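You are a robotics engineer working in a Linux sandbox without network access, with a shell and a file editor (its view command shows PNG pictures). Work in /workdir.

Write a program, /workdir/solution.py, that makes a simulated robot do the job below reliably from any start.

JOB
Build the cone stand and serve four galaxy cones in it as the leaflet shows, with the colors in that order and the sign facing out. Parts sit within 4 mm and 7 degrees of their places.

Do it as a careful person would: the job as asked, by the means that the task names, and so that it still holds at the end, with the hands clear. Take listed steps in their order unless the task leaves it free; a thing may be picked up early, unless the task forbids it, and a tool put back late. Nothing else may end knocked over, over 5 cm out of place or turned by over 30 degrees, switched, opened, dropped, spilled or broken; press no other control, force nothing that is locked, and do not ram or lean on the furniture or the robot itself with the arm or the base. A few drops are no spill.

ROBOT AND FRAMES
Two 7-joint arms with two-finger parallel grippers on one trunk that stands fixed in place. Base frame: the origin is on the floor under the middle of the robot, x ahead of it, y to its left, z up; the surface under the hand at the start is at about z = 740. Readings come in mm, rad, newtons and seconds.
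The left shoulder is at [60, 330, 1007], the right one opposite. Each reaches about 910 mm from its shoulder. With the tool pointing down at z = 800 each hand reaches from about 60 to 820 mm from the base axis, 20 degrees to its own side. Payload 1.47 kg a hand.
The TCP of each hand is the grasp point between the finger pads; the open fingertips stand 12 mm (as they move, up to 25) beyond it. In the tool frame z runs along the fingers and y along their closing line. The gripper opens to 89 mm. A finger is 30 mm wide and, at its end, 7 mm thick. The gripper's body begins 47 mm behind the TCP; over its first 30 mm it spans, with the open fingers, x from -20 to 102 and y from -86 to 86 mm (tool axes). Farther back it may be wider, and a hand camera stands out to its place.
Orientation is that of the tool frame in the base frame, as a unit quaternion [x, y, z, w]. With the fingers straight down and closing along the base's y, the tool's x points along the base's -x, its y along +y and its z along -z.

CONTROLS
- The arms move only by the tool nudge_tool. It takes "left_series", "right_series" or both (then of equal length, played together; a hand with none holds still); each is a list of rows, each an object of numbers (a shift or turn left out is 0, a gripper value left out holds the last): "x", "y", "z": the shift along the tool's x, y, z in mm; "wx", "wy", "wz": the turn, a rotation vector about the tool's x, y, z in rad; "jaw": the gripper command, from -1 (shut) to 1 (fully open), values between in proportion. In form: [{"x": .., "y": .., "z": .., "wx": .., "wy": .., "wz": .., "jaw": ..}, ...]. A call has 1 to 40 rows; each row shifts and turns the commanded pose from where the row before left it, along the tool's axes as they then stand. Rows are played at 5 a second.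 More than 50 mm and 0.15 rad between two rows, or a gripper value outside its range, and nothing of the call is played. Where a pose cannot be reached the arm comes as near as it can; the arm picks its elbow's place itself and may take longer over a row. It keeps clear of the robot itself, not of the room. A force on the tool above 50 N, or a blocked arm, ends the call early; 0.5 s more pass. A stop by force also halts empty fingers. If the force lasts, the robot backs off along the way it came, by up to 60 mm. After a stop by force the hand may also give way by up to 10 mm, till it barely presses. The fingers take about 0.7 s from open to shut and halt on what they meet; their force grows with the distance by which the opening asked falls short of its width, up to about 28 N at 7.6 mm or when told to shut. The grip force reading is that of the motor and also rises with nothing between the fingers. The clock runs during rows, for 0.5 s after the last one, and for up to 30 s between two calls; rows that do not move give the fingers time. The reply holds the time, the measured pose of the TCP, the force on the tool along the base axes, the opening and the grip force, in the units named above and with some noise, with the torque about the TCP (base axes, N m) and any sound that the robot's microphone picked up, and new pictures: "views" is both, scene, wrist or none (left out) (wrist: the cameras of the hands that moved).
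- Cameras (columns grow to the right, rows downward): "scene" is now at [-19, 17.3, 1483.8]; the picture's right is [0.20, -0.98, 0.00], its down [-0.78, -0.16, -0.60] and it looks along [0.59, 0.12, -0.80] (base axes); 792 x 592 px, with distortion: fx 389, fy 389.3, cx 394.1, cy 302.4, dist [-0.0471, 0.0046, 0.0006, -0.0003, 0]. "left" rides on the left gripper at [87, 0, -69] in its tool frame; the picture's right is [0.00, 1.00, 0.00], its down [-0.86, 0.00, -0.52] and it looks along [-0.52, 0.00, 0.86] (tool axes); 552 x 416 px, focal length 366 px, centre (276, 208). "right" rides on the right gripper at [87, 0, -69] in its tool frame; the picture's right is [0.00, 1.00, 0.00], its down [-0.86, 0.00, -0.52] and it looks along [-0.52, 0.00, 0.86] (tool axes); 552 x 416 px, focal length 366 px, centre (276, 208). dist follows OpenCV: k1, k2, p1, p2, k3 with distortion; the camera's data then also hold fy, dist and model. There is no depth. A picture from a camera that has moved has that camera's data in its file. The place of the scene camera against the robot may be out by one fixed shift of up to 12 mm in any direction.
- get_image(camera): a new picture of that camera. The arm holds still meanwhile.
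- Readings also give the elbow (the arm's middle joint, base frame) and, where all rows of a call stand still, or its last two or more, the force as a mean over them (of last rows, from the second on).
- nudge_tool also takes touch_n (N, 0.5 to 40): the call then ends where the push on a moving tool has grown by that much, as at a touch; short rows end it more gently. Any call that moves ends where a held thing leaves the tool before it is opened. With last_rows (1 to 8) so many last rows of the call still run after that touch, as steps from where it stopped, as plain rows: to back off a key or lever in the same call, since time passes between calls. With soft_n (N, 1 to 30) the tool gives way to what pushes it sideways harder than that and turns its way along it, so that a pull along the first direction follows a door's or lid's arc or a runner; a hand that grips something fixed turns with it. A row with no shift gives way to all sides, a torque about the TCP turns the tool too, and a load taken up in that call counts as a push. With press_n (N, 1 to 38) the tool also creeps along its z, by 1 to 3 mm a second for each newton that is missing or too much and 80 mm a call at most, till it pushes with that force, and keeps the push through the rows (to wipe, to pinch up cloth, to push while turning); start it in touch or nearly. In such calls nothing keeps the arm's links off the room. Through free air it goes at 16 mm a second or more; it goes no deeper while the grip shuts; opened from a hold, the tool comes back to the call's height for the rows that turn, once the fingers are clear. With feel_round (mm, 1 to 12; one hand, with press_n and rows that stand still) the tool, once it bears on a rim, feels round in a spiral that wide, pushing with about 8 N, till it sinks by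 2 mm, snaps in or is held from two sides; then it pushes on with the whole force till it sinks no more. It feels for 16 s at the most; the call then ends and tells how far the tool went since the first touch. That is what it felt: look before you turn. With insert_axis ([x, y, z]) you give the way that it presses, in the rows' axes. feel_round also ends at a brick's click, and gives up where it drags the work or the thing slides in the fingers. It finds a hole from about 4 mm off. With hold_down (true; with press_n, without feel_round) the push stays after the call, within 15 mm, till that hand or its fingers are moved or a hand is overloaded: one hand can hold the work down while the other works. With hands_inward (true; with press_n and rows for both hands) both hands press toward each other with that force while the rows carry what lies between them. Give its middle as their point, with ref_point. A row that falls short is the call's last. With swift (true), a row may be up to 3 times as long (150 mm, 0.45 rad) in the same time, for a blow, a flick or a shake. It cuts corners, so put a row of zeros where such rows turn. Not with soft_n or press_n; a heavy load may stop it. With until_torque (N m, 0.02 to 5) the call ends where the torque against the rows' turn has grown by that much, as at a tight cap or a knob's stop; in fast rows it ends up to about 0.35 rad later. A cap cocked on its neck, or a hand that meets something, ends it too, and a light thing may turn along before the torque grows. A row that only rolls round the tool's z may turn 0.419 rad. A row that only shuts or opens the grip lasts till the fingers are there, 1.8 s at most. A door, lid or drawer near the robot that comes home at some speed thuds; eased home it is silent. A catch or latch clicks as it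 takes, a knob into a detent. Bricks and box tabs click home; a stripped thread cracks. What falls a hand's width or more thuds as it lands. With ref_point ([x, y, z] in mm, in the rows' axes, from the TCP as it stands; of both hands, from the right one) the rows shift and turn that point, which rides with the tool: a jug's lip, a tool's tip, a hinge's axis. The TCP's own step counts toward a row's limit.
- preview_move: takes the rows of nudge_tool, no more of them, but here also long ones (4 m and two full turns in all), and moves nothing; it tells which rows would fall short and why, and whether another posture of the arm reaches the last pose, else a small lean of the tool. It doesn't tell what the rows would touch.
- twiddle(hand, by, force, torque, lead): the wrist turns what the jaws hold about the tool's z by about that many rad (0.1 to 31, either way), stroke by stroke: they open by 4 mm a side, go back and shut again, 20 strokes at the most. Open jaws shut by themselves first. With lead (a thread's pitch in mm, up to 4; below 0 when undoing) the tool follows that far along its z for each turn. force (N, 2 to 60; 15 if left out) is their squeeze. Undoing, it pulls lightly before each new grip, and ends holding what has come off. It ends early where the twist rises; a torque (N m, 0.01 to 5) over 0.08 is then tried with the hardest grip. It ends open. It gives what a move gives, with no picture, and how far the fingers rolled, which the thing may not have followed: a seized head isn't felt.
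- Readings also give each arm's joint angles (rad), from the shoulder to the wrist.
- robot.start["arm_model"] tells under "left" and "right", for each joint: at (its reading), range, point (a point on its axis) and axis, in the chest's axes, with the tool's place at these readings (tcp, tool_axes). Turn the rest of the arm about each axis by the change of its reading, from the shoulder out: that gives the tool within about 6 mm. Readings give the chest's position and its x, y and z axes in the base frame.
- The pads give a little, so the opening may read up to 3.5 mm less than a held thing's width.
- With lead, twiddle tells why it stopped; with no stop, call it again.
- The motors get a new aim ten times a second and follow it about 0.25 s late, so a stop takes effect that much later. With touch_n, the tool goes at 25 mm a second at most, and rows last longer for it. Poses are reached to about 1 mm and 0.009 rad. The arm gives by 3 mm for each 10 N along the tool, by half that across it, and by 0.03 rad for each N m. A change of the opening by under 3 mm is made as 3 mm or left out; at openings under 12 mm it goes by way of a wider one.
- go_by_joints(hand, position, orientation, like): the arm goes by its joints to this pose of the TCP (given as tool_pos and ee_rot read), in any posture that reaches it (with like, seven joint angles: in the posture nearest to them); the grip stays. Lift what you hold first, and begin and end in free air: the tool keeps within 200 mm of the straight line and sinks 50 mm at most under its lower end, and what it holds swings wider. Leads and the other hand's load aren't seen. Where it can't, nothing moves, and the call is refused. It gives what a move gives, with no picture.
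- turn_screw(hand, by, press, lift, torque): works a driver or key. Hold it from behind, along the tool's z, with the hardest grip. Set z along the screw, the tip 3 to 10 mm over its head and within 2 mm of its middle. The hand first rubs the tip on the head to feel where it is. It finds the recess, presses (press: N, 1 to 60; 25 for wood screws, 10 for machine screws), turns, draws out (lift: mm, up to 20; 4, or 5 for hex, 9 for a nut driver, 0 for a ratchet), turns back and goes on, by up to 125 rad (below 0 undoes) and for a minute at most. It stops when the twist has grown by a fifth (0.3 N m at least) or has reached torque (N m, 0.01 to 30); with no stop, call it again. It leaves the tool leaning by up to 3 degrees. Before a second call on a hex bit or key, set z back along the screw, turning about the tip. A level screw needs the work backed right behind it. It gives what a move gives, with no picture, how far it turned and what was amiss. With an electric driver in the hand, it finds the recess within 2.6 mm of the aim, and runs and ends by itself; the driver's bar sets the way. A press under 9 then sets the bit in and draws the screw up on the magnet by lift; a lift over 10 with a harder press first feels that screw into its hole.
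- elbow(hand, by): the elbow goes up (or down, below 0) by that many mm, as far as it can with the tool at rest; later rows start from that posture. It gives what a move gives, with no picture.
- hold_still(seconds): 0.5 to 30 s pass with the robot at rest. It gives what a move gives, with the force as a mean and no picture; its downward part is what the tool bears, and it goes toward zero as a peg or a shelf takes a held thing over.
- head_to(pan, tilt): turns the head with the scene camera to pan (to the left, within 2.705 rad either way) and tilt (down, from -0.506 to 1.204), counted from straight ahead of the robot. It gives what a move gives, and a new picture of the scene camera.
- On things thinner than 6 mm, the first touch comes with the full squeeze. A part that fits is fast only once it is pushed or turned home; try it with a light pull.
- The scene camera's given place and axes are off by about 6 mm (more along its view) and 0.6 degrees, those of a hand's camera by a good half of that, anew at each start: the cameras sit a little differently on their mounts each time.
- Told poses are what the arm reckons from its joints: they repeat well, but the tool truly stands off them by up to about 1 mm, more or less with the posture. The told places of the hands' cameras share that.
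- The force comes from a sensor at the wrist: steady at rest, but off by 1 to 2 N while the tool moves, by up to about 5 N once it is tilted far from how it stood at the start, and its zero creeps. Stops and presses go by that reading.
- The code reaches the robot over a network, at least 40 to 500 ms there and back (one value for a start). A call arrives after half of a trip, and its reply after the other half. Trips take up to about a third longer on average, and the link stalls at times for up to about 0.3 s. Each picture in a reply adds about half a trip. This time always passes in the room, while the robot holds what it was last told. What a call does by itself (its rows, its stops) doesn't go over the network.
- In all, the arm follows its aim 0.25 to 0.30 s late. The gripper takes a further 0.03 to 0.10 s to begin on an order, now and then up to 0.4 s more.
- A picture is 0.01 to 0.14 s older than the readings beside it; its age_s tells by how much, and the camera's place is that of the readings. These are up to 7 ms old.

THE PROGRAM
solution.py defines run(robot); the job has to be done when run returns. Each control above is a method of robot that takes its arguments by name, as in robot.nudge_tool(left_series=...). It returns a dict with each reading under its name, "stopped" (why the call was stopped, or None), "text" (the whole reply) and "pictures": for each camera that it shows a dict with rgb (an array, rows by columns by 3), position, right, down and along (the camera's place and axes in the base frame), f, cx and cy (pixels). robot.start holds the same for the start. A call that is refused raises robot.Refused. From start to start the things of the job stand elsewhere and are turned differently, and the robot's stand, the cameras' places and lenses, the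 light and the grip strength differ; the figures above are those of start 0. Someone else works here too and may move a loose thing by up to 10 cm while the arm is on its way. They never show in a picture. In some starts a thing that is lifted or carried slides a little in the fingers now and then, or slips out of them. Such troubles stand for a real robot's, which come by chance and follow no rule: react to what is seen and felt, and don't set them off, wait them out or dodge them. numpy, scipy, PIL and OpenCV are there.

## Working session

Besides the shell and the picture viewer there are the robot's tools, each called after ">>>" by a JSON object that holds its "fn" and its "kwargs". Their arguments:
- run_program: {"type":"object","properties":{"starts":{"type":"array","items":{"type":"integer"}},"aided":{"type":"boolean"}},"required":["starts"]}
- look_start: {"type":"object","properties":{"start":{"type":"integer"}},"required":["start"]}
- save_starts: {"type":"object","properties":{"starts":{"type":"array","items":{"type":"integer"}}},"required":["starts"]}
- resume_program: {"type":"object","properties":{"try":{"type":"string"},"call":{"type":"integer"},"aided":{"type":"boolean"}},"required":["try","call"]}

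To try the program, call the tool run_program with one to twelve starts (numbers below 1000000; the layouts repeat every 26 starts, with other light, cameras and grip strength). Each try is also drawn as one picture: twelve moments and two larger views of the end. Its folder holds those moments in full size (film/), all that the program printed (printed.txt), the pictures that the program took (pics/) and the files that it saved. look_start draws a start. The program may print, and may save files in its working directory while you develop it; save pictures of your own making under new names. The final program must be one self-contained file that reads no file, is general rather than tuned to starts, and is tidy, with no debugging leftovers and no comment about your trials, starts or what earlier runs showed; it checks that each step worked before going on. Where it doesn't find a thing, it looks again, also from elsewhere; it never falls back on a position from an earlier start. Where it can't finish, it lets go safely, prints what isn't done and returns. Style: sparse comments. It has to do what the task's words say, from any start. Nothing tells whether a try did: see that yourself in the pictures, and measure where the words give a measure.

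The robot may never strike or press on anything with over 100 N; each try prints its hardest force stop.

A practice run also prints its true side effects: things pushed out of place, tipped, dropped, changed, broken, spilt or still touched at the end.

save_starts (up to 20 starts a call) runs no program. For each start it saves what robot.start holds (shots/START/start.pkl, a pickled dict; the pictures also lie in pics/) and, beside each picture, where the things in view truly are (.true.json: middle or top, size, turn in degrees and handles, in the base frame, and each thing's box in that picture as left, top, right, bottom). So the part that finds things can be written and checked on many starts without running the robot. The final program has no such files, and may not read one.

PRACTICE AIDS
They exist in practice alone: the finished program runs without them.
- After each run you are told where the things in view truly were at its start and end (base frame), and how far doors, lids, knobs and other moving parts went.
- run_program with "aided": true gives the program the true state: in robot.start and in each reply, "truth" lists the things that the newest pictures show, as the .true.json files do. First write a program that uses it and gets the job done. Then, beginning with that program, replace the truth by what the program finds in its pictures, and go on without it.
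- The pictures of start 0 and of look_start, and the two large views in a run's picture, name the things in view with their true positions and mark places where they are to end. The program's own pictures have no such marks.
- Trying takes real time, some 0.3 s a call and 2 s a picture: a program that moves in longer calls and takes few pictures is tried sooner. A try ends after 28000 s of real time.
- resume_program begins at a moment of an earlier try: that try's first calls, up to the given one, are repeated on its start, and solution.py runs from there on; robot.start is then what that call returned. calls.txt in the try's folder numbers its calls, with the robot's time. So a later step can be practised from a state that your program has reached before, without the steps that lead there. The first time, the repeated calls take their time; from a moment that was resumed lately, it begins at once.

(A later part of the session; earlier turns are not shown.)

```bash
cd /workdir/dev; cat src/g_table.py src/h_job.py
```

```text
# ---------------------------------------------------------------- the table

def pointing(x, y, z, azimuth=0, tilt=0):
    """The tool pointing down, or tilted outward, with its camera toward the azimuth."""
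    return shift(x, y, z) @ turn("z", azimuth) @ turn("y", -tilt) @ turn("x", 180)


def apart(things):
    """The things without those that are at the place of an earlier one."""
    return [thing for i, thing in enumerate(things) if all(distance(thing.T, other.T) > 30 for other in things[:i])]


def looking_down(x, y, azimuth):
    return shift(x, y, TABLE + 430) @ turn("z", azimuth - 90) @ turn("x", 180) @ inverse(CAMERA)


PARKED = {"left": pointing(260, 640, 1100, 60), "right": pointing(260, -640, 1100, -60)}
SWEEP = {"left": [(380, 540, 15), (580, 660, 15), (800, 620, 10), (800, 430, 0), (620, 400, 0), (640, 170, 0),
                  (380, 250, 0)],
         "right": [(400, -330, 0), (600, -340, 0), (810, -300, 0), (780, -130, 10), (610, -50, 15), (380, -40, 15)]}
SWEEP_SHIFTS = ((0, 0, 0), (-70, -60, 30))
COUNTS = {"leaflet": 1, "base": 1, "rail": 1, "cone board": 1, "topping board": 1, "sign": 1, "wafer": 4, "ball": 4,
          "cone": 4, "pillar": 2}
# Where the parts go on the base, in the leaflet's order.
SEATS = {"sign": [shift(0, SLOT_Y, 25)], "pillar": [shift(x, ROW_Y, 42) for x in PILLAR_X],
         "rail": [shift(0, ROW_Y, 79)],
         **{kind: [shift(x, ROW_Y, z) for x in CONE_X] for kind, z in [("cone", 56.5), ("ball", 127.5), ("wafer", 162.5)]}}
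PLACES = [(kind, slot) for kind in SEATS for slot in range(len(SEATS[kind]))]
# How far a seated part may seem to be off: sideways, in height and in lean. One that isn't home stands much higher.
LEEWAY = {"sign": (5, 3, 7), "rail": (5, 3, 1.1), "wafer": (11, 12, 14)}
STANDS_ON = {"rail": "pillar", "ball": "cone"}
HOLDERS = {"sign": ("topping board", [shift(146, -15, 32) @ turn("z", -90)]),
           "wafer": ("topping board", [shift(x, -48, 43.5) for x in WAFER_X]),
           "pillar": ("topping board", [shift(x, -48, 51) for x in BLOCK_X]),
           "cone": ("cone board", [shift(x, 50, 63) for x in RACK_X])}
SURE, LIKELY = 0.5, 0.35


class Table:
    """What is known of the things on the table, and the looking that keeps it true."""

    def __init__(self, robot):
        readings = dict(robot.start)
        self.robot, self.arms = robot, [Arm(robot, side, readings) for side in HANDS]
        self.things, self.maybe, self.forgotten = [], [], []
        self.top, self.order, self.begun = None, [None] * 4, False

    def all(self, *kinds):
        return [thing for thing in self.things if thing.kind in kinds]

    def the(self, kind):
        return self.all(kind)[0]

    def but(self, *things):
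        return [thing for thing in self.things if thing not in things]

    def forget(self, thing):
        self.things.remove(thing)
        self.forgotten.append(thing)

    def missing(self):
        return [kind for kind, count in COUNTS.items() if len(self.all(kind)) < count]

    def seat(self, kind, slot):
        """Where a part belongs. A wafer's seat is in its ball, wherever that leans."""
        seat = self.the("base").T @ SEATS[kind][slot]
        ball = self.sitter("ball", slot) if kind == "wafer" else None
        return moved(seat, (ball.p + 22 * ball.axis - seat[:3, 3]) * [1, 1, 0]) if ball else seat

    def seats(self, kind):
        return [self.seat(*place) for place in PLACES if place[0] == kind and self.all("base")]

    def sitter(self, kind, slot, leeway=None):
        """The part that sits on a seat, if one does."""
        seat = self.seat(kind, slot)
        for part in self.all(kind):
            off, lean = part.p - seat[:3, 3], angle(part.axis, seat[:3, 2])
            lean = min(lean, 180 - lean) if kind in TWO_ENDED else lean
            if kind == "sign":
                lean = max(lean, angle(part.T[:3, 0], seat[:3, 0]))
            near = np.less([np.hypot(*off[:2]), abs(off[2]), lean], leeway or LEEWAY.get(kind, (8, 5.5, 12)))
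            if near.all() and part.colour in (None, self.order[slot]):
                return part
        return None

    def seated(self):
        """The parts that are in place."""
        return {self.sitter(*place) for place in PLACES if self.all("base")} - {None}

    def open_seats(self):
        return [place for place in PLACES if not (self.all("base") and self.sitter(*place))]

    def covered(self):
        """The seated parts that bear another one, which hides them."""
        seated = self.seated()
        return [part for part in seated if any(
            STANDS_ON.get(other.kind) == part.kind and (other.kind == "rail" or distance(other.T, part.T) < 85)
            for other in seated)]

    def refit(self, thing, views, hiding=()):
        """A known thing as the views show it, and its score. Near a seat, the fit starts from there as well."""
        starts = [(thing.at(thing.alike(seat)), 1.5, 0.1) for seat in self.seats(thing.kind) if distance(seat, thing.T) < 30]
        others = [*self.but(thing), *hiding]
        fits = [(rate(guess, views, others, spread_of(guess, slack), reaches=(14, 9, 6, 4, 3, 2)), favour)
                for guess, slack, favour in [(thing, 3.0, 0), *starts]]
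        return max(fits, key=lambda pair: score_of(pair[0]) + pair[1])[0]

    def correct(self, thing, T):
        """Sets a thing's pose. The base takes along what sits on it."""
        for part in self.seated() if thing.kind == "base" else ():
            part.T = T @ inverse(thing.T) @ part.T
        thing.T = T

    def use(self, arm):
        """Takes the other hand out of the way, and unwinds an arm that has turned over at the shoulder."""
        for other in self.arms:
            unwind = other.wound and not other.load
            if unwind or (other is not arm and distance(other.T, PARKED[other.side]) > 20):
                other.travel(PARKED[other.side], self.things)
            if unwind:
                with contextlib.suppress(Trouble):
                    other.swing(PARKED[other.side])
        return arm

    def look_from(self, arm, poses):
        self.use(arm).open_to(OPEN)
        views = []
        for T in poses:
            with contextlib.suppress(NoWay):
                arm.travel(T, self.things)
                views.append(arm.look())
        return views

    def nearest(self, thing):
        return min(self.arms, key=lambda arm: np.linalg.norm(arm.shoulder - thing.p))

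    def look_at(self, target, reach, count):
        """Views of a thing or a place with the hand that is nearer to it."""
        arm = self.nearest(target)
        return self.look_from(arm, viewpoints(arm, target, self.things, reach, count))

    def sweep(self, aside=(0, 0, 0)):
        return [view for arm in self.arms
                for view in self.look_from(arm, [looking_down(*spot) for spot in np.add(SWEEP[arm.side], aside)])]

    def survey(self):
        """Looks the whole table over, and measures each hand camera's place against the base."""
        for arm in self.arms:
            arm.swing(PARKED[arm.side])
        scene = View(self.robot.get_image(camera="scene")["pictures"]["scene"], np.eye(4))
        views = []
        for aside in SWEEP_SHIFTS:
            views += self.sweep(aside)
            self.top = table_top(views)
            self.things = search("leaflet", [scene] + views, [], 1, self.top[self.top[:, 0] > 600])
            bases = search("base", views, self.things, 1, self.top)
            if self.things and bases:
                break
        else:
            raise Stuck("the leaflet or the base could not be found")
        guesses = bases[0], bases[0].at(bases[0].T @ FLIP)
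        base = max((rate(guess, views, self.things, spread_of(guess)) for guess in guesses), key=score_of)[0]
        self.things.append(base)
        for arm in self.arms[::-1]:
            views += self.look_from(arm, viewpoints(arm, base, self.things, 340, 4, (10, 25, 40)))
            own = [view for view in views if view.side == arm.side]
            arm.mount, base.T = calibrate(base, own)
            for view in own:
                view.remount(arm.mount)
        self.take_stock(views)
        self.read_leaflet(views)
        self.begun = True

    def read_leaflet(self, views):
        """The order of the colours in the leaflet's view from above, from left to right as seen from the sign."""
        leaflet = self.the("leaflet")
        readings = []
        for dx, dy in grid(range(-12, 13, 3), range(-9, 10, 3)):
            dots = [tints_on(leaflet, carry(PAGE, ring(6, 1, 8, x + dx, 52 + dy)), views, []) for x in LEAFLET_DOTS]
            if all(len(dot) for dot in dots):
                readings.append(name_colours([np.median(dot, 0) for dot in dots]))
        note("leaflet", *min(readings, key=lambda reading: reading[1]))
        self.order = min(readings, key=lambda reading: reading[1])[0]

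    def guesses(self, kind, views):
        """Where a thing of this kind may be: in its holder, on its seat, or wherever the colours suggest."""
        poses = [thing.T for thing in self.forgotten if thing.kind == kind]
        if kind == "cone board":
            under = [frame(UP, rail.T[:3, 0], [*rail.p[:2], TABLE]) for rail in self.all("rail")]
            return [Thing(kind, T) for T in poses + [T @ way @ shift(y=52) for T in under for way in (np.eye(4), FLIP)]]
        holder, places = HOLDERS.get(kind, (None, []))
        poses += [board.T @ place for board in self.all(holder) for place in places]
        poses += self.seats(kind)
        masked = {"ball": ["sign"], "cone": ["ball", "cone board", "rail"], "topping board": ["ball"], "leaflet": [],
                  "base": [], "rail": ["base"], "wafer": ["sign", "cone"]}.get(kind, ["base", "rail", "sign", "wafer", "ball", "cone"])
        lacking = COUNTS[kind] - len(self.all(kind))
        ways = {"base": [np.eye(4), FLIP], "rail": [shift(x) for x in (0, -68, 68)],
                "topping board": [way @ shift(x) for way in (np.eye(4), shift(-20, 40) @ FLIP @ shift(20, -40))
                                  for x in range(-32, 33, 16)]}.get(kind, [np.eye(4)])
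        count = 1 if kind in FLAT else 4 + 5 * lacking
        found = search(kind, views, self.all("leaflet", kind, *masked), count, self.top)
        return [Thing(kind, T) for T in poses] + [thing.at(thing.T @ way) for thing in found for way in ways]

    def riders(self, thing):
        """What is fixed to a thing, and helps to tell its pose."""
        if thing.kind == "topping board":
            return [Thing(kind, thing.T @ place) for kind in ("sign", "wafer") for place in HOLDERS[kind][1]
                    if all(distance(part.T, thing.T @ place) < 10 for part in self.all(kind)[:1])]
        return []

    def seek(self, kind, views):
        """Adds the things of a kind that the views show and that aren't known yet."""
        rated = [rate(guess, views, self.things, spread_of(guess), self.riders(guess)) for guess in self.guesses(kind, views)]
        if self.begun and kind in SEATS:
            likeliest = apart([thing for thing, _ in sorted(filter(score_of, rated), key=score_of, reverse=True)])[:3]
            rated += [tumble(thing, views, self.things) for thing in likeliest]
        for thing, score in sorted(rated, key=score_of, reverse=True):
            inside = carry(thing.T, thing.model.core)
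            clash = [other for other in self.all(kind, *SOLID) if np.mean(other.gap(inside) < -1) > 0.15]
            if len(self.all(kind)) < COUNTS[kind] and score and (kind in FLAT or not clash):
                note("seek", thing, score)
                if score > SURE:
                    self.things.append(thing)
                elif score > SURE / 2:
                    self.maybe.append(thing)

    def account(self, views):
        """Brings what is known into line with the views."""
        self.maybe = []
        for thing in self.but(*self.covered()):
            found, score = self.refit(thing, views)
            note("check", thing, found, score)
            if score is not None and score < LIKELY:
                self.forget(thing)
            elif score_of((found, score)) > SURE:
                self.correct(thing, found.T)
        for kind in self.missing():
            self.seek(kind, views)
        balls = self.all("ball")
        tints = [np.median(tints_on(ball, ball.model.core, views, self.but(ball)), 0) if ball.colour is None
                 else [*COLOURS[ball.colour], 0] for ball in balls]
        for ball, name in zip(balls, name_colours(tints)[0] if balls else ()):
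            ball.colour = name

    def take_stock(self, views):
        """Accounts for every thing. What the views don't show is looked for from near by, and all over the table."""
        def closer():
            unsure = [thing for thing in self.forgotten[-2:] + self.maybe if thing.kind in self.missing()]
            return [view for thing in apart(unsure)[:3] for view in self.look_at(thing, 240, 2)]

        fresh = views
        for more in (closer, self.sweep, closer, lambda: self.sweep(SWEEP_SHIFTS[1]), closer, list):
            if fresh:
                self.account(views)
            if not self.missing():
                self.forgotten = []
                return
            fresh = more()
            views = views + fresh
        raise Stuck(f"a {self.missing()[0]} could not be found")
# ---------------------------------------------------------------- the job

# Offsets at which a part is tried if it doesn't go straight in, and how coarse they are for each kind.
HOPS = np.array([(x, y, 0) for x, y in [(0, 0), (1, 0), (-1, 0), (2, 0), (-2, 0), (0.5, 0.9), (-0.5, -0.9), (-0.5, 0.9),
                                        (0.5, -0.9), (1.5, 0.9), (-1.5, -0.9), (-1.5, 0.9), (1.5, -0.9), (0, 1.8),
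                                        (0, -1.8), (3, 0), (-3, 0)]])
HOP_SIZE = {"sign": 1.3, "pillar": 1.0, "rail": 1.3, "cone": 4.0, "ball": 2.0, "wafer": 1.5}

# A part that stops no higher than this above its seat has gone in.
SLACK = {"sign": 6, "pillar": 4.5, "rail": 3, "cone": 5, "ball": 4.5, "wafer": 12}

MOST_STEPS = 80


class Job(Table):
    arm = board_home = None

    def stand(self):
        """The base and what sits fast on it."""
        return [self.the("base"), *filter(None, [self.sitter("rail", 0)])]

    def on_stand(self, part):
        return self.the("base").gap(np.r_[part.p[:2], TABLE + 9]) < 10

    # ------------------------------------------------------------ taking

    def renew(self, thing, views, hiding=()):
        """Corrects a thing's pose from close views. Tells whether they bear it out."""
        found, score = self.refit(thing, views, hiding)
        if score is not None and score < 0.65 and thing.kind in SEATS:
            found, score = max((found, score), tumble(found, views, [*self.but(thing), *hiding]), key=score_of)
        note("renew", thing, found, score)
        if score and score > LIKELY:
            self.correct(thing, found.T)
< truncated lines 295-338 >
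..., others)
        if way is None or hand_room(T, arm.gap, others) < -0.5:
            raise NoWay(f"the {part} has to be taken another way")
        self.grip(arm, part, T, width)
        arm.load, arm.source = held.at(inverse(arm.T) @ held.T), held.T
        self.things.remove(part)
        arm.load_view = arm.look()
        for T in way:
            arm.reach(T, 5, touch_n=20, rough=True)
        self.weigh_up(arm, arm.look())
        arm.failed_grips.pop()

    def drag(self, board, goal):
        """Slides the cone board over the table by its rack."""
        arm, grips, others = self.nearest(board), GRIPS[board.kind], self.but(board)
        cost = grips.cost + sum(awkwardness(arm, T @ grips.T, grips.width, LEAST_PLAY, others) for T in (board.T, goal))
        if cost.min() == np.inf:
            raise Trouble(f"no hand can get at the {board}")
        hold, width = grips.T[cost.argmin()], grips.width[cost.argmin()]
        self.approach(arm, board, hold, width)
        self.grip(arm, board, board.T @ hold, width)
        before = arm.T
        try:
            arm.reach(goal @ inverse(board.T) @ before, 4, rough=True, touch_n=25)
        finally:
            after = arm.T @ inverse(before) @ board.T
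            board.T = frame(UP, after[:3, 0], [*after[:2, 3], TABLE])
            views = self.back_out(arm, OPEN, LOOKS[1:] + LOOKS[:1])
        self.renew(board, views)

    def back_out(self, arm, gap, looks=()):
        """Opens the fingers and draws them back, with views on the way."""
        arm.load, start, views = None, arm.T, []
        arm.open_to(min(gap, OPEN))
        for back in looks or LOOKS[1:]:
            arm.slide(start @ shift(z=-back), 7)
            views += [arm.look()] if looks else []
        return views

    def weigh_up(self, arm, view):
        """Follows the load where it has slid or swung in the fingers since the last look."""
        before, hold = arm.load_view, arm.load.T
        if before.agrees(view, arm.load.at(before.tool @ hold)):
            note("still", arm.load.at(view.tool @ hold))
            return
        across = np.abs(hold[1, :3]) > 0.7
        upright = min(abs((seen_in.tool @ hold)[2, 2]) for seen_in in (before, view)) > 0.94
        spread = np.r_[(1.2, 1.2, 8) if upright else np.where(across, 0.7, 4), np.where(across, 5, 1)]
        downs = [unit(seen_in.tool[2, :3] * [-1, 0, -1]) for seen_in in (view, before)[:2 - upright]]

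        def apparent(seen_in, guess):
            """The load's pose in the hand and its score, in which the edges that a slide would move count most."""
            found, share, count = fit(arm.load.at(seen_in.tool @ guess), [seen_in], spread, self.things, (12, 7, 4, 3, 2))
            if count:
                _, normals, offset, strength = match([found], seen_in, self.things, 3)
                level = np.abs(normals[:, 1]) > 0.7
                share = (share + np.sum(level * (np.abs(offset) < 1.5) * (strength > 0.15)) / (level.sum() + 2)) / 2
            return inverse(seen_in.tool) @ found.T, share * min(count / 60, 1)

        (old, usual), pads = apparent(before, hold), shift(z=fingertip(arm.gap) - 10)
        best = apparent(view, old)
        for stage, (drops, swings, bar) in enumerate([(range(0, 26, 5), (-10, 0, 10), 0.96),
                                                      ((0, 8, 16), range(-96, 97, 12), 0.6), ((-6, 0, 6), (-8, 0, 8), 0.8)]):
            if best[1] < bar * usual:
                start = best[0] if stage == 2 else old
                fits = [apparent(view, shift(*drop * down) @ pads @ turn("y", swing) @ inverse(pads) @ start)
                        for down in downs for drop in drops for swing in swings]
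                best = max([best, *[(T, 0.92 * share) for T, share in fits]], key=score_of)
        note("weigh", arm.load.at(view.tool @ hold), arm.load.at(view.tool @ best[0] @ inverse(old) @ hold), best[1])
        arm.load.T, arm.load_view = best[0] @ inverse(old) @ hold, view
        if best[1] < 0.5 * usual or angle(arm.load.axis, hold[:3, 2]) > 20:
            raise Trouble(f"the {arm.load} has swung in the hand")

    # ------------------------------------------------------------ putting

    def bring(self, arm, goal, rise):
        """Carries the load to above a goal, turned whichever way suits the arm, and returns the view from there."""
        for _ in range(4):
            poses = putting(arm, arm.load.kind, goal, inverse(arm.load.T), arm.gap, self.things, rise)[0]
            arm.travel(moved(poses[:8], UP * rise), self.things)
            view, planned = arm.look(), arm.load.T
            self.weigh_up(arm, view)
            if distance(arm.load.T, planned) < 8 and angle(arm.load.axis, planned[:3, 2]) < 8:
                return view
        raise Trouble(f"the {arm.load} keeps sliding in the hand")

    @staticmethod
    def tool_for(arm, goal):
        """The tool's pose that puts the load at the goal with the least turn from the present one."""
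        return arm.carried.alike(goal) @ inverse(arm.load.T)

    def sight(self, arm, view, kind, slot):
        """The pose of the seat below the load, as a view shows it."""
        base, *riders = self.stand()
        hiding = [*self.but(base, *riders), arm.carried]
        found, share, count = fit(base, [view], (1, 1, 0.01, 0.01, 0.01, 0.3), hiding, (5, 3, 2), riders)
        note("stand", base, found, share, count)
        if count > 150 and share < 0.35:
            raise Trouble("the stand is no longer where it was")
        if count > 60 and share > SURE:
            self.correct(base, found.T)
        ball = self.sitter("ball", slot) if kind == "wafer" else None
        if ball and not self.renew(ball, [view], [arm.carried]):
            raise Trouble("the ball is no longer on its seat")
        return self.seat(kind, slot)

    def put(self, arm, kind, slot):
        depth = DEPTH[kind]
        for hops in [HOPS[:3], HOPS[:9], np.vstack([HOPS[:1], HOPS[9:]])][:1 if kind == "ball" else 3]:
            view = self.bring(arm, self.seat(kind, slot), depth + HOVER)
            T = self.tool_for(arm, self.sight(arm, view, kind, slot))
            arm.reach(moved(T, UP * (depth + 7)), 6)
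            for hop in carry(turn("z", heading(T[:3, 1]) + 90), hops * HOP_SIZE[kind]):
                if self.insert(arm, T, hop):
                    return self.release(arm)
            arm.reach(moved(T, UP * (depth + HOVER)), 5, rough=True)
        raise Trouble(f"the {arm.load} doesn't go in")

    def insert(self, arm, T, hop):
        """Lowers the load until it touches. Tells whether it is home."""
        kind = arm.load.kind
        aim, near = moved(T, hop), 17 if kind == "cone" else DEPTH[kind] + 3
        if kind == "cone":
            # The tip swings about the hole in the rail.
            pivot = shift(*(T @ arm.load.T @ [0, 0, 15, 1])[:3])
            aim = pivot @ twist(np.r_[0, 0, 0, hop[1], -hop[0], 0] / 72) @ inverse(pivot) @ T
        stopped = arm.slide(moved(aim, UP * near), 4, touch_n=4)
        stopped = stopped or arm.slide(moved(aim, UP * -5), 1.3, touch_n=4)
        short = arm.T[2, 3] - aim[2, 3]
        note("insert", kind, hop[:2], short, bool(stopped), arm.read("force"))
        if short < SLACK[kind]:
            return True
        arm.slide(moved(arm.T, UP * max(near - short, 4)), 3)
        return False

    def release(self, arm):
        """Lets go, and sees whether the part stayed."""
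        part = arm.carried
        self.things.append(part)
        views = self.back_out(arm, arm.gap + 10, LOOKS[::-1]) + self.face_view(arm, part)
        if not self.renew(part, views):
            self.forget(part)
            raise Trouble(f"the {part} didn't stay where it was put")

    def resting_place(self, arm, seat):
        """A free place on the table for the load, if possible one from which it can be taken to its seat. Failing
        any, the place that it came from."""
        load, hold = arm.load, inverse(arm.load.T)
        spots = grid(range(360, 720, 30), np.arange(-420, self.the("cone board").p[1], 30), [TABLE + 5])
        room = np.min([thing.gap(spots) for thing in self.things], 0) - load.model.radius
        cost = np.maximum(70 - room, 0) / 8 + sum(np.abs(np.linalg.norm(spots - other.shoulder, axis=1) - 600)
                                                  for other in self.arms) / 150
        best = np.inf, arm.source
        for _ in range(4):
            spot = spots[cost.argmin()]
            cost[np.linalg.norm(spots - spot, axis=1) < 90] = np.inf
            for T, there in laid(load.kind):
                rest = shift(*spot[:2]) @ T
                there += putting(arm, load.kind, rest, hold, arm.gap, self.things, HOVER)[1].min(initial=np.inf)
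                if there < best[0] and clearance(carry(rest, load.model.shell) + 9 * UP, self.things).min() > 5:
                    back = best_taking(self.arms, load.at(rest), self.things, seat, min(best[0] - there, 30))
                    best = min(best, (there + (back.cost if back else 40), rest), key=lambda pair: pair[0])
            if best[0] < 22:
                break
        note("rest", best[0])
        return best[1]

    def lay_down(self, arm, seat):
        rest = self.resting_place(arm, seat)
        self.bring(arm, rest, HOVER)
        T = self.tool_for(arm, rest)
        arm.reach(moved(T, UP * 8), 5, rough=True, touch_n=4)
        arm.slide(moved(T, UP * -3), 1.5, touch_n=3)
        self.release(arm)

    # ------------------------------------------------------------ the steps

    def advance(self):
        """Seats one part of the first step that isn't done, or brings one nearer."""
        kind = self.open_seats()[0][0]
        slots = [slot for name, slot in self.open_seats() if name == kind]
        seated = [self.sitter(kind, slot, (30, 30, 30)) for slot in range(len(SEATS[kind]))]
        pairs = [(seated[slot], slot) for slot in slots if seated[slot]] or [
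            (part, self.order.index(part.colour) if part.colour else slots[0])
            for part in self.all(kind) if part not in seated]
        pairs.sort(key=lambda pair: (not self.on_stand(pair[0]), np.linalg.norm(self.nearest(pair[0]).shoulder - pair[0].p)))
        for part, slot in pairs:
            taking = best_taking(self.arms, part, self.but(part), self.seat(kind, slot))
            if taking:
                note("plan", part, slot, True, taking.cost, taking.arm.side, taking.width)
                self.take(taking)
                return self.put(taking.arm, kind, slot)
        for part, slot in pairs:
            taking = best_taking(self.arms, part, self.but(part))
            if self.make_room(part, taking.cost - 5 if taking else np.inf):
                return None
            if taking:
                note("plan", part, slot, False, taking.cost, taking.arm.side, taking.width)
                self.take(taking)
                return self.lay_down(taking.arm, self.seat(kind, slot))
        raise Stuck(f"no hand can get at the {pairs[0][0]}")

    def free_way(self, board, goal):
        """Whether the board can slide to a goal without meeting anything that stands clear of it now."""
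        others = [thing for thing in self.but(board) if board.gap(carry(thing.T, thing.model.shell)).min() > 3]
        skin = board.model.skin[board.model.skin[:, 2] > 4][::5]
        return clearance(carry(between(board.T, goal, 15), skin), others).min() > 2

    def make_room(self, part, limit):
        """Draws the cone board back if that lets a hand take the part at a cost below the limit."""
        board = self.the("cone board")
        if self.board_home is None and part.kind == "cone" and self.sitter("rail", 0):
            for way in (110, 80, 50):
                goal = moved(board.T, -way * board.T[:3, 0] * np.sign(board.T[0, 0]))
                things = [*self.but(part, board), board.at(goal)]
                if self.free_way(board, goal) and best_taking(self.arms, part, things, limit=limit):
                    note("drag", way, limit)
                    self.board_home = board.T
                    self.drag(board, goal)
                    self.take_stock(self.look_at(part, 260, 2))
                    return True
        return False

    def tidy(self):
        """Puts the cone board back."""
        board = self.the("cone board")
        if distance(board.T, self.board_home) > 10:
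            self.drag(board, self.board_home)
        self.board_home = None

    def recover(self):
        """Frees the hand in use, and looks round the place where things went wrong."""
        spot = Thing("ball", shift(*(self.forgotten[-1].T if self.forgotten else self.arm.T)[:2, 3], TABLE + 30))
        if self.arm.load:
            self.lay_down(self.arm, self.seat(self.arm.load.kind, 0))
        self.take_stock(self.look_at(spot, 360, 3))

    def inspect(self):
        """Looks the whole stand over."""
        base = self.the("base")
        self.take_stock([view for x in (-70, 70)
                         for view in self.look_at(Thing("ball", base.T @ shift(x, ROW_Y, 125)), 300, 2)])

    def build(self):
        inspected = troubled = False
        for _ in range(MOST_STEPS):
            note("step")
            try:
                if troubled or self.missing():
                    self.recover()
                    troubled = False
                elif self.board_home is not None and all(kind != "cone" for kind, _ in self.open_seats()):
                    self.tidy()
                elif self.open_seats():
                    inspected = False
                    self.advance()
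                elif not inspected:
                    self.inspect()
                    inspected = True
                else:
                    return self.use(None)
            except Trouble as trouble:
                print(trouble)
                note("trouble", trouble)
                troubled = troubled or not isinstance(trouble, NoWay)
        raise Stuck("too much has gone wrong")

    def give_up(self, reason):
        """Puts down what is held, takes the hands away and tells what is left to do."""
        print(f"The job is not finished: {reason}.")
        for arm in self.arms:
            with contextlib.suppress(Trouble, Stuck):
                if arm.load:
                    self.lay_down(arm, None)
            with contextlib.suppress(Trouble):
                if arm.load:
                    arm.slide(moved(arm.T, UP * (TABLE - arm.T[2, 3])), 4, touch_n=4)
                    self.back_out(arm, arm.gap + 8)
                arm.travel(PARKED[arm.side], self.things)
        left = self.open_seats()
        print("Not in place:", ", ".join(f"{kind} {slot + 1}" for kind, slot in left) or "nothing that was seen")


def note(*what):
    pass


def run(robot):
    job = Job(robot)
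    try:
        job.survey()
        job.build()
    except (Stuck, Trouble) as reason:
        job.give_up(reason)
    else:
        print("The stand is built and the four cones are served.")
```

```bash
cd /workdir/dev; sed -n 18,85p src/h_job.py; cat src/f_grips.py
```

```text
    def stand(self):
        """The base and what sits fast on it."""
        return [self.the("base"), *filter(None, [self.sitter("rail", 0)])]

    def on_stand(self, part):
        return self.the("base").gap(np.r_[part.p[:2], TABLE + 9]) < 10

    # ------------------------------------------------------------ taking

    def renew(self, thing, views, hiding=()):
        """Corrects a thing's pose from close views. Tells whether they bear it out."""
        found, score = self.refit(thing, views, hiding)
        if score is not None and score < 0.65 and thing.kind in SEATS:
            found, score = max((found, score), tumble(found, views, [*self.but(thing), *hiding]), key=score_of)
        note("renew", thing, found, score)
        if score and score > LIKELY:
            self.correct(thing, found.T)
        return score is None or score > LIKELY

    def face_view(self, arm, thing):
        """A view of the sign's face, since views along the fingers show only its edge. None for other things."""
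        return self.look_from(arm, viewpoints(arm, thing, self.things, 220, 1)) if thing.kind == "sign" else []

    def approach(self, arm, thing, hold, width):
        """Comes up to a thing with open fingers, and makes sure of its pose on the way."""
        plays = spaced(LEAST_PLAY, min(GRIPS[thing.kind].play, OPEN - width), 3)
        room = hand_room(np.array([thing.T @ hold] * len(plays)), width + plays, self.but(thing), 4)
        self.arm = arm
        planned, views = thing.T, self.face_view(self.use(arm), thing)
        arm.open_to(width + plays[room >= min(room[0], 4) - 0.3].max())
        arm.travel(thing.T @ hold @ shift(z=-LOOKS[0]), self.things)
        for back in LOOKS:
            arm.reach(thing.T @ hold @ shift(z=-back), 8)
            views.append(arm.look())
            if not self.renew(thing, views):
                self.forget(thing)
                raise Trouble(f"the {thing} is no longer where it was")
            if angle(thing.T[:3, :3].T, planned[:3, :3].T).max() > 20 or distance(thing.T, planned) > 25:
                raise NoWay(f"the {thing} lies otherwise than it seemed")

    def grip(self, arm, thing, T, width):
        try:
            arm.reach(T, 5, touch_n=7)
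            if thing.kind in PINCH:
                arm.nip(width, PINCH[thing.kind])
            else:
                arm.open_to(0)
            note("gripped", thing, float(arm.read("grip_force")), arm.asked, arm.gap, width)
            if abs(arm.gap - width + 2) > 5 or arm.gap < arm.asked + 1:
                raise Trouble(f"the grip on the {thing} failed")
        except Trouble:
            self.back_out(arm, width + LEAST_PLAY + 2)
            raise

    def take(self, taking):
        arm, part, hold, width = taking.arm, taking.part, taking.spin @ taking.hold, taking.width
        others = self.but(part)
        arm.failed_grips.append(part.T @ hold)
        self.approach(arm, part, hold, width)
        T, held = part.T @ hold, part.at(part.T @ taking.spin)
        way = way_out(arm, T, held, width, others)
        if way is None or hand_room(T, arm.gap, others) < -0.5:
            raise NoWay(f"the {part} has to be taken another way")
        self.grip(arm, part, T, width)
        arm.load, arm.source = held.at(inverse(arm.T) @ held.T), held.T
        self.things.remove(part)
        arm.load_view = arm.look()
        for T in way:
# ---------------------------------------------------------------- grips

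LEAST_PLAY, HOVER = 6.0, 24.0
LOOKS = (100.0, 45.0)
# By how much the fingers pinch the things that the full squeeze would break.
PINCH = {"cone": 4.2, "wafer": 2.5}
# How far a part goes into its seat.
DEPTH = {"sign": 10, "pillar": 9, "rail": 9, "cone": 86, "ball": 9, "wafer": 26}


def pinches(contacts, pitches, depths, best_pitch, offsets=(0,), sides=(np.eye(4),), skews=(0,)):
    """Poses of the fingertips in a thing's frame, with their costs. The fingers come down its z axis, pitched about
    their closing line, and pass a contact (x, z, cost) by a depth."""
    slants = [(turn("x", skew) @ turn("y", -pitch) @ turn("x", 180), abs(pitch - best_pitch) / 30 + abs(skew) / 11)
              for skew in skews for pitch in pitches]
    return [(side @ shift(x, 0, z) @ slant @ shift(offset, 0, depth),
             cost + extra + (depths[0] - depth) / 5 + abs(offset) / 8) for side, (x, z, cost), (slant, extra), depth, offset
            in itertools.product(sides, contacts, slants, depths, offsets)]


class Grips:
    """The ways to hold a kind of thing: the tool's pose in the thing's frame, the width held and a cost. Slight grips
    serve only to bring a thing nearer. spins are the turns that leave the thing as it is, and play is how much wider
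    the fingers open to take it."""

    def __init__(self, kind, play, spin, firm, slight=()):
        thing, rows = Thing(kind, np.eye(4)), []
        skin = np.vstack([solid.skin(1.5) for solid in thing.model.solids])
        for i, (tip, cost) in enumerate([*firm, *slight]):
            x, y, z = carry(inverse(tip), skin).T
            held = np.flatnonzero((np.abs(x) < 15) & (np.abs(z + 20) < 18.5))
            if len(held) < 3:
                continue
            ends = held[[y[held].argmin(), y[held].argmax()]]
            width = np.ptp(y[ends])
            T = tip @ shift(0, y[ends].mean(), -fingertip(width))
            if i >= len(firm) and kind not in FLAT:
                # Pads that end short of the thickest place may squeeze the thing out.
                cost += (180 - angle(*skin[ends, :2])) / 4
            if cost < 32 and thing.gap(carry(T, hand_skin(width + 5))).min() > 0:
                rows.append((T, width, cost, i < len(firm)))
        self.T, self.width, self.cost, self.firm = map(np.array, zip(*rows))
        self.play, self.spins = play, turn("z", np.arange(0, 360, spin))


def by_faces(sides):
    return pinches([(0, 15, 0), (-26, 15, 1), (26, 15, 1)], range(-60, 61, 15), (21, 15, 9), 0, sides=sides)


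GRIPS = {
    "sign": Grips("sign", 36, 360, by_faces(turn("z", [0, 180])),
                  by_faces(turn("z", [0, 180]) @ turn("x", 180))
                  + pinches([(28, 0, 3)], (0, -10, -20, -30), (2, 0, -2, -4, -6), -15,
                            sides=(turn("x", [[90], [-90]]) @ turn("z", [0, 180])).reshape(-1, 4, 4))),
    "pillar": Grips("pillar", 20, 10, pinches([(0, 27, 0)], range(-60, 91, 15), (21, 16, 11, 6), 0)),
    "rail": Grips("rail", 16, 180, pinches([(0, 0, 0)], range(-30, 31, 15), (9, 2), 0)),
    "cone": Grips("cone", 14, 5, pinches([(0, 53, 0)], range(-135, 136, 15), (16, 11, 6), 0),
                  pinches([(0, z, 4) for z in range(54, -22, -15)], [*range(-150, -59, 10), *range(60, 151, 10)],
                          (5, 2, -1, -4), 0, (0, -9, 9), skews=(0, -11, 11))),
    "ball": Grips("ball", 16, 5, pinches([(0, -11, 0)], range(-60, 91, 10), (7,), 20, (0, 9)),
                  pinches([(0, -8, 3)], range(35, 61, 5), (4, 1, -2), 20, (0, 6, 11))
                  + pinches([(0, -8, 0)], range(100, 281, 10), (7,), 0)),
    "wafer": Grips("wafer", 18, 10, pinches([(0, 25, 0)], range(-60, 91, 15), (20, 15, 10, 4), 0)),
    "cone board": Grips("cone board", 20, 360, pinches([(0, 65, 0), (-74, 65, 1), (74, 65, 1)], (-20, 0, 20), (11,), 0,
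                                                       sides=turn("z", [0, 180]))),
}


def takings(part):
    """The turns under which a grip can be taken, with their costs: rods have two ends, and the sign tips in its
    holder."""
    spins = GRIPS[part.kind].spins
    if part.kind in TWO_ENDED:
        spins = np.concatenate([spins, turn("x", 180) @ spins])
    if part.kind == "sign" and part.axis[2] > 0.94:
        leans = np.arange(-18, 19, 2)
        return shift(z=-22) @ turn("x", leans) @ shift(z=22), np.abs(leans) / 2
    return spins, np.zeros(len(spins))


def laid(kind):
    """The poses in which a thing may be let go over the origin, with their costs. A cone tips over from its tip, and
    the sign can stand on an end."""
    tilts = {"cone": [(78.3, 0), (62, 15), (45, 30)], "pillar": [(0, 0), (90, 0)], "wafer": [(90, 0), (0, 15)],
             "ball": [(0, 0), (42, 2), (110, 6)], "sign": [(0, 0), (90, 1), (-90, 1)]}
    ways = [(turn("z", azimuth) @ turn("y", tilt), cost) for tilt, cost in tilts.get(kind, [(0, 0)])
            for azimuth in range(0, 360, 45 if tilt or kind in FLAT else 360)]
    return [(moved(T, UP * (TABLE - carry(T, MODELS[kind].skin)[:, 2].min())), cost) for T, cost in ways]


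def strain(arm, T):
    """A cost for stretching the arm to each pose."""
    spare = arm.spare(T)
    return np.where((spare > 0) & (T[..., 2, 2] < 0.1), 6 / (2 + np.abs(spare) / 4), np.inf)


def cramp(room):
    """A cost for having so little room round the hand."""
    return np.where(room > 0.7, np.maximum(10 - room, 0) ** 2 / 14, np.inf)


def over_table(poses, gaps):
    """How far the hand stays above the table, for rows of poses with one opening to a row."""
    corners = np.swapaxes(hand_skin(gaps)[:, HAND_CORNERS], 1, 2)
    return (poses[..., 2, :3] @ corners - SKIN_MARGIN[HAND_CORNERS]).min(-1) + poses[..., 2, 3] - TABLE


def awkwardness(arm, poses, widths, play, things, rise=0.0):
    """A cost for having the hand at each pose, coming or going along its fingers, and holding its width at that
    rise above it. Infinite where that can't be done."""
    widths = np.broadcast_to(widths, len(poses))
    cost = np.maximum(strain(arm, poses), strain(arm, moved(poses, UP * rise)))
    room = np.where(cost < np.inf, np.minimum(over_table(poses[:, None], widths + play)[:, 0], 10), 0)
    checks = [(play, back, 0) for back in (0, 20, *LOOKS)] + [(0, 0, up) for up in (0, *np.arange(rise, 10, -35))]
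    for wider, back, up in checks:
        live = room > 0.7
        if live.any():
            at = moved(poses[live], UP * up) @ shift(z=-back)
            room[live] = np.minimum(room[live], hand_room(at, widths[live] + wider, things, 10))
    cost += cramp(room)
    T = poses[cost < np.inf]
    if len(T):
        q, reached = arm.solve(np.concatenate([T, T @ shift(z=-LOOKS[0]), moved(T, UP * max(rise, 20))]))
        links = np.where(reached, arm.room(q, things), 0).reshape(3, -1).min(0)
        ease = np.maximum(15 - links, 0) / 5 + 0.12 * (q[:len(T), [2, 4, 6]] ** 2).sum(1)
        cost[cost < np.inf] += np.where(links > 0, ease, np.inf)
    return cost


def putting(arm, kind, goal, hold, width, things, rise):
    """The tool's poses that put a held thing at a goal, best first, and their costs."""
    spins = GRIPS[kind].spins
    poses = goal @ spins[::1 + len(spins) // 37] @ hold
    cost = awkwardness(arm, poses, width, 8, things, rise)
    order = np.argsort(cost)[:np.sum(cost < np.inf)]
    return poses[order], cost[order]


def way_out(arm, T, part, width, things):
    """Two poses that take a gripped part from where it rests up into free air, or None."""
    upright = abs(part.axis[2]) > 0.94
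    if upright:
        firsts = [part.axis * np.sign(part.axis[2]) * (DEPTH[part.kind] + 6)]
    else:
        firsts = [UP * 12] + [d for length in (15, 30, 50) for d in ring(length, 4, 12)]
    inward = unit((arm.shoulder - T[:3, 3]) * [1, 1, 0])
    points = carry(part.T, part.model.shell)
    least = np.minimum(clearance(points, things), 3) - 1.2
    for first, second in itertools.product(firsts, (UP * 50, UP * 50 + inward * 15, UP * 45 + inward * 40)):
        offsets = np.vstack([np.linspace(0 * first, first, 8)[1:], np.linspace(first, first + second, 14)[1:]])
        poses = moved(T, offsets)
        if (arm.spare(poses).min() > -1 and (clearance(points + offsets[7 * upright:, None], things) > least).all()
                and hand_room(poses, width, things).min() > 0.3):
            return poses[[6, -1]]
    return None


Taking = collections.namedtuple("Taking", "cost arm part hold width spin")


def best_taking(arms, part, things, seat=None, limit=np.inf):
    """A good way to take a part and, if a seat is given, to put it there. None if there is none below the limit."""
    grips, (spins, fuss), best = GRIPS[part.kind], takings(part), None
    usable = grips.firm | (seat is None)
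    holds, widths = grips.T[usable], grips.width[usable]
    poses = part.T @ spins @ holds[:, None]
    low = cramp(np.vstack([over_table(poses[i:i + 300], widths[i:i + 300] + LEAST_PLAY)
                           for i in range(0, len(poses), 300)]))
    for arm in sorted(arms, key=lambda arm: np.linalg.norm(arm.shoulder - part.p)):
        own = grips.cost[usable, None] + fuss + arm.doubts(poses)
        bounds, seating = own + low + strain(arm, poses), {}
        order = np.argsort(bounds, axis=None)[:min(np.sum(bounds < np.inf), 12000)]
        for batch in np.split(order, range(150, len(order), 150)):
            grip, spin = np.unravel_index(batch[bounds.flat[batch] < limit - 2.5], bounds.shape)
            if not len(grip):
                break
            cost = own[grip, spin] + awkwardness(arm, poses[grip, spin], widths[grip], LEAST_PLAY, things)
            for _ in range(30):
                i = cost.argmin()
                g, held = grip[i], part.at(part.T @ spins[spin[i]])
                if cost[i] >= limit:
                    break
                if seat is not None and g not in seating:
                    ways = putting(arm, part.kind, seat, holds[g], widths[g], things, DEPTH[part.kind] + HOVER)
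                    seating[g] = ways[1].min(initial=np.inf)
                total = cost[i] + seating.get(g, 0)
                if total >= limit:
                    cost[grip == g] = np.inf
                elif way_out(arm, held.T @ holds[g], held, widths[g], things) is not None:
                    best, limit = Taking(total, arm, part, holds[g], widths[g], spins[spin[i]]), total
                cost[i] = np.inf
    return best


def viewpoints(arm, target, things, reach, count, tilts=(0, 20, 40)):
    """Tool poses from which the camera sees a thing well, as unlike each other as may be."""
    ways = grid(np.arange(0, 360, 45), tilts, np.arange(0, 360, 45))
    cameras = (pose(p=target.p) @ turn("z", ways[:, 0]) @ turn("y", -ways[:, 1]) @ turn("x", 180)
               @ turn("z", ways[:, 2]) @ shift(0, 0.08 * reach, -reach))
    T = cameras @ inverse(CAMERA)
    cost = awkwardness(arm, T, OPEN, 0, things) + ways[:, 1] / 40
    points, others = carry(target.T, target.model.core[:16]), [thing for thing in things if thing is not target]
    good = np.flatnonzero(cost < 4)
    if not len(good):
        return []
    T, eyes = T[good], cameras[good, :3, 3]
    rays = points[:, None] + unit(eyes[:, None] - points)[:, :, None] * np.arange(12, 150, 5.0)[:, None]
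    cost, chosen = cost[good] + 8 * (clearance(rays, others, 2.0) < 0).any(2).mean(1), []
    if target.kind == "sign":
        cost += 8 * unit(eyes - target.p) @ target.T[:3, 1]
    if target.kind in ("pillar", "wafer"):
        cost -= 6 * np.sin(np.radians(angle(eyes - target.p, target.axis)))
    for _ in range(count):
        unlike = [np.minimum(angle(T[:, :3, 0], other[:3, 0]) / 35, 2.5) * (target.kind == "base")
                  + np.minimum(angle((other @ CAMERA)[:3, 3] - target.p, eyes - target.p), 35) / 10 for other in chosen]
        chosen.append(T[(cost - np.min(unlike or [0], 0)).argmin()])
    return chosen
```

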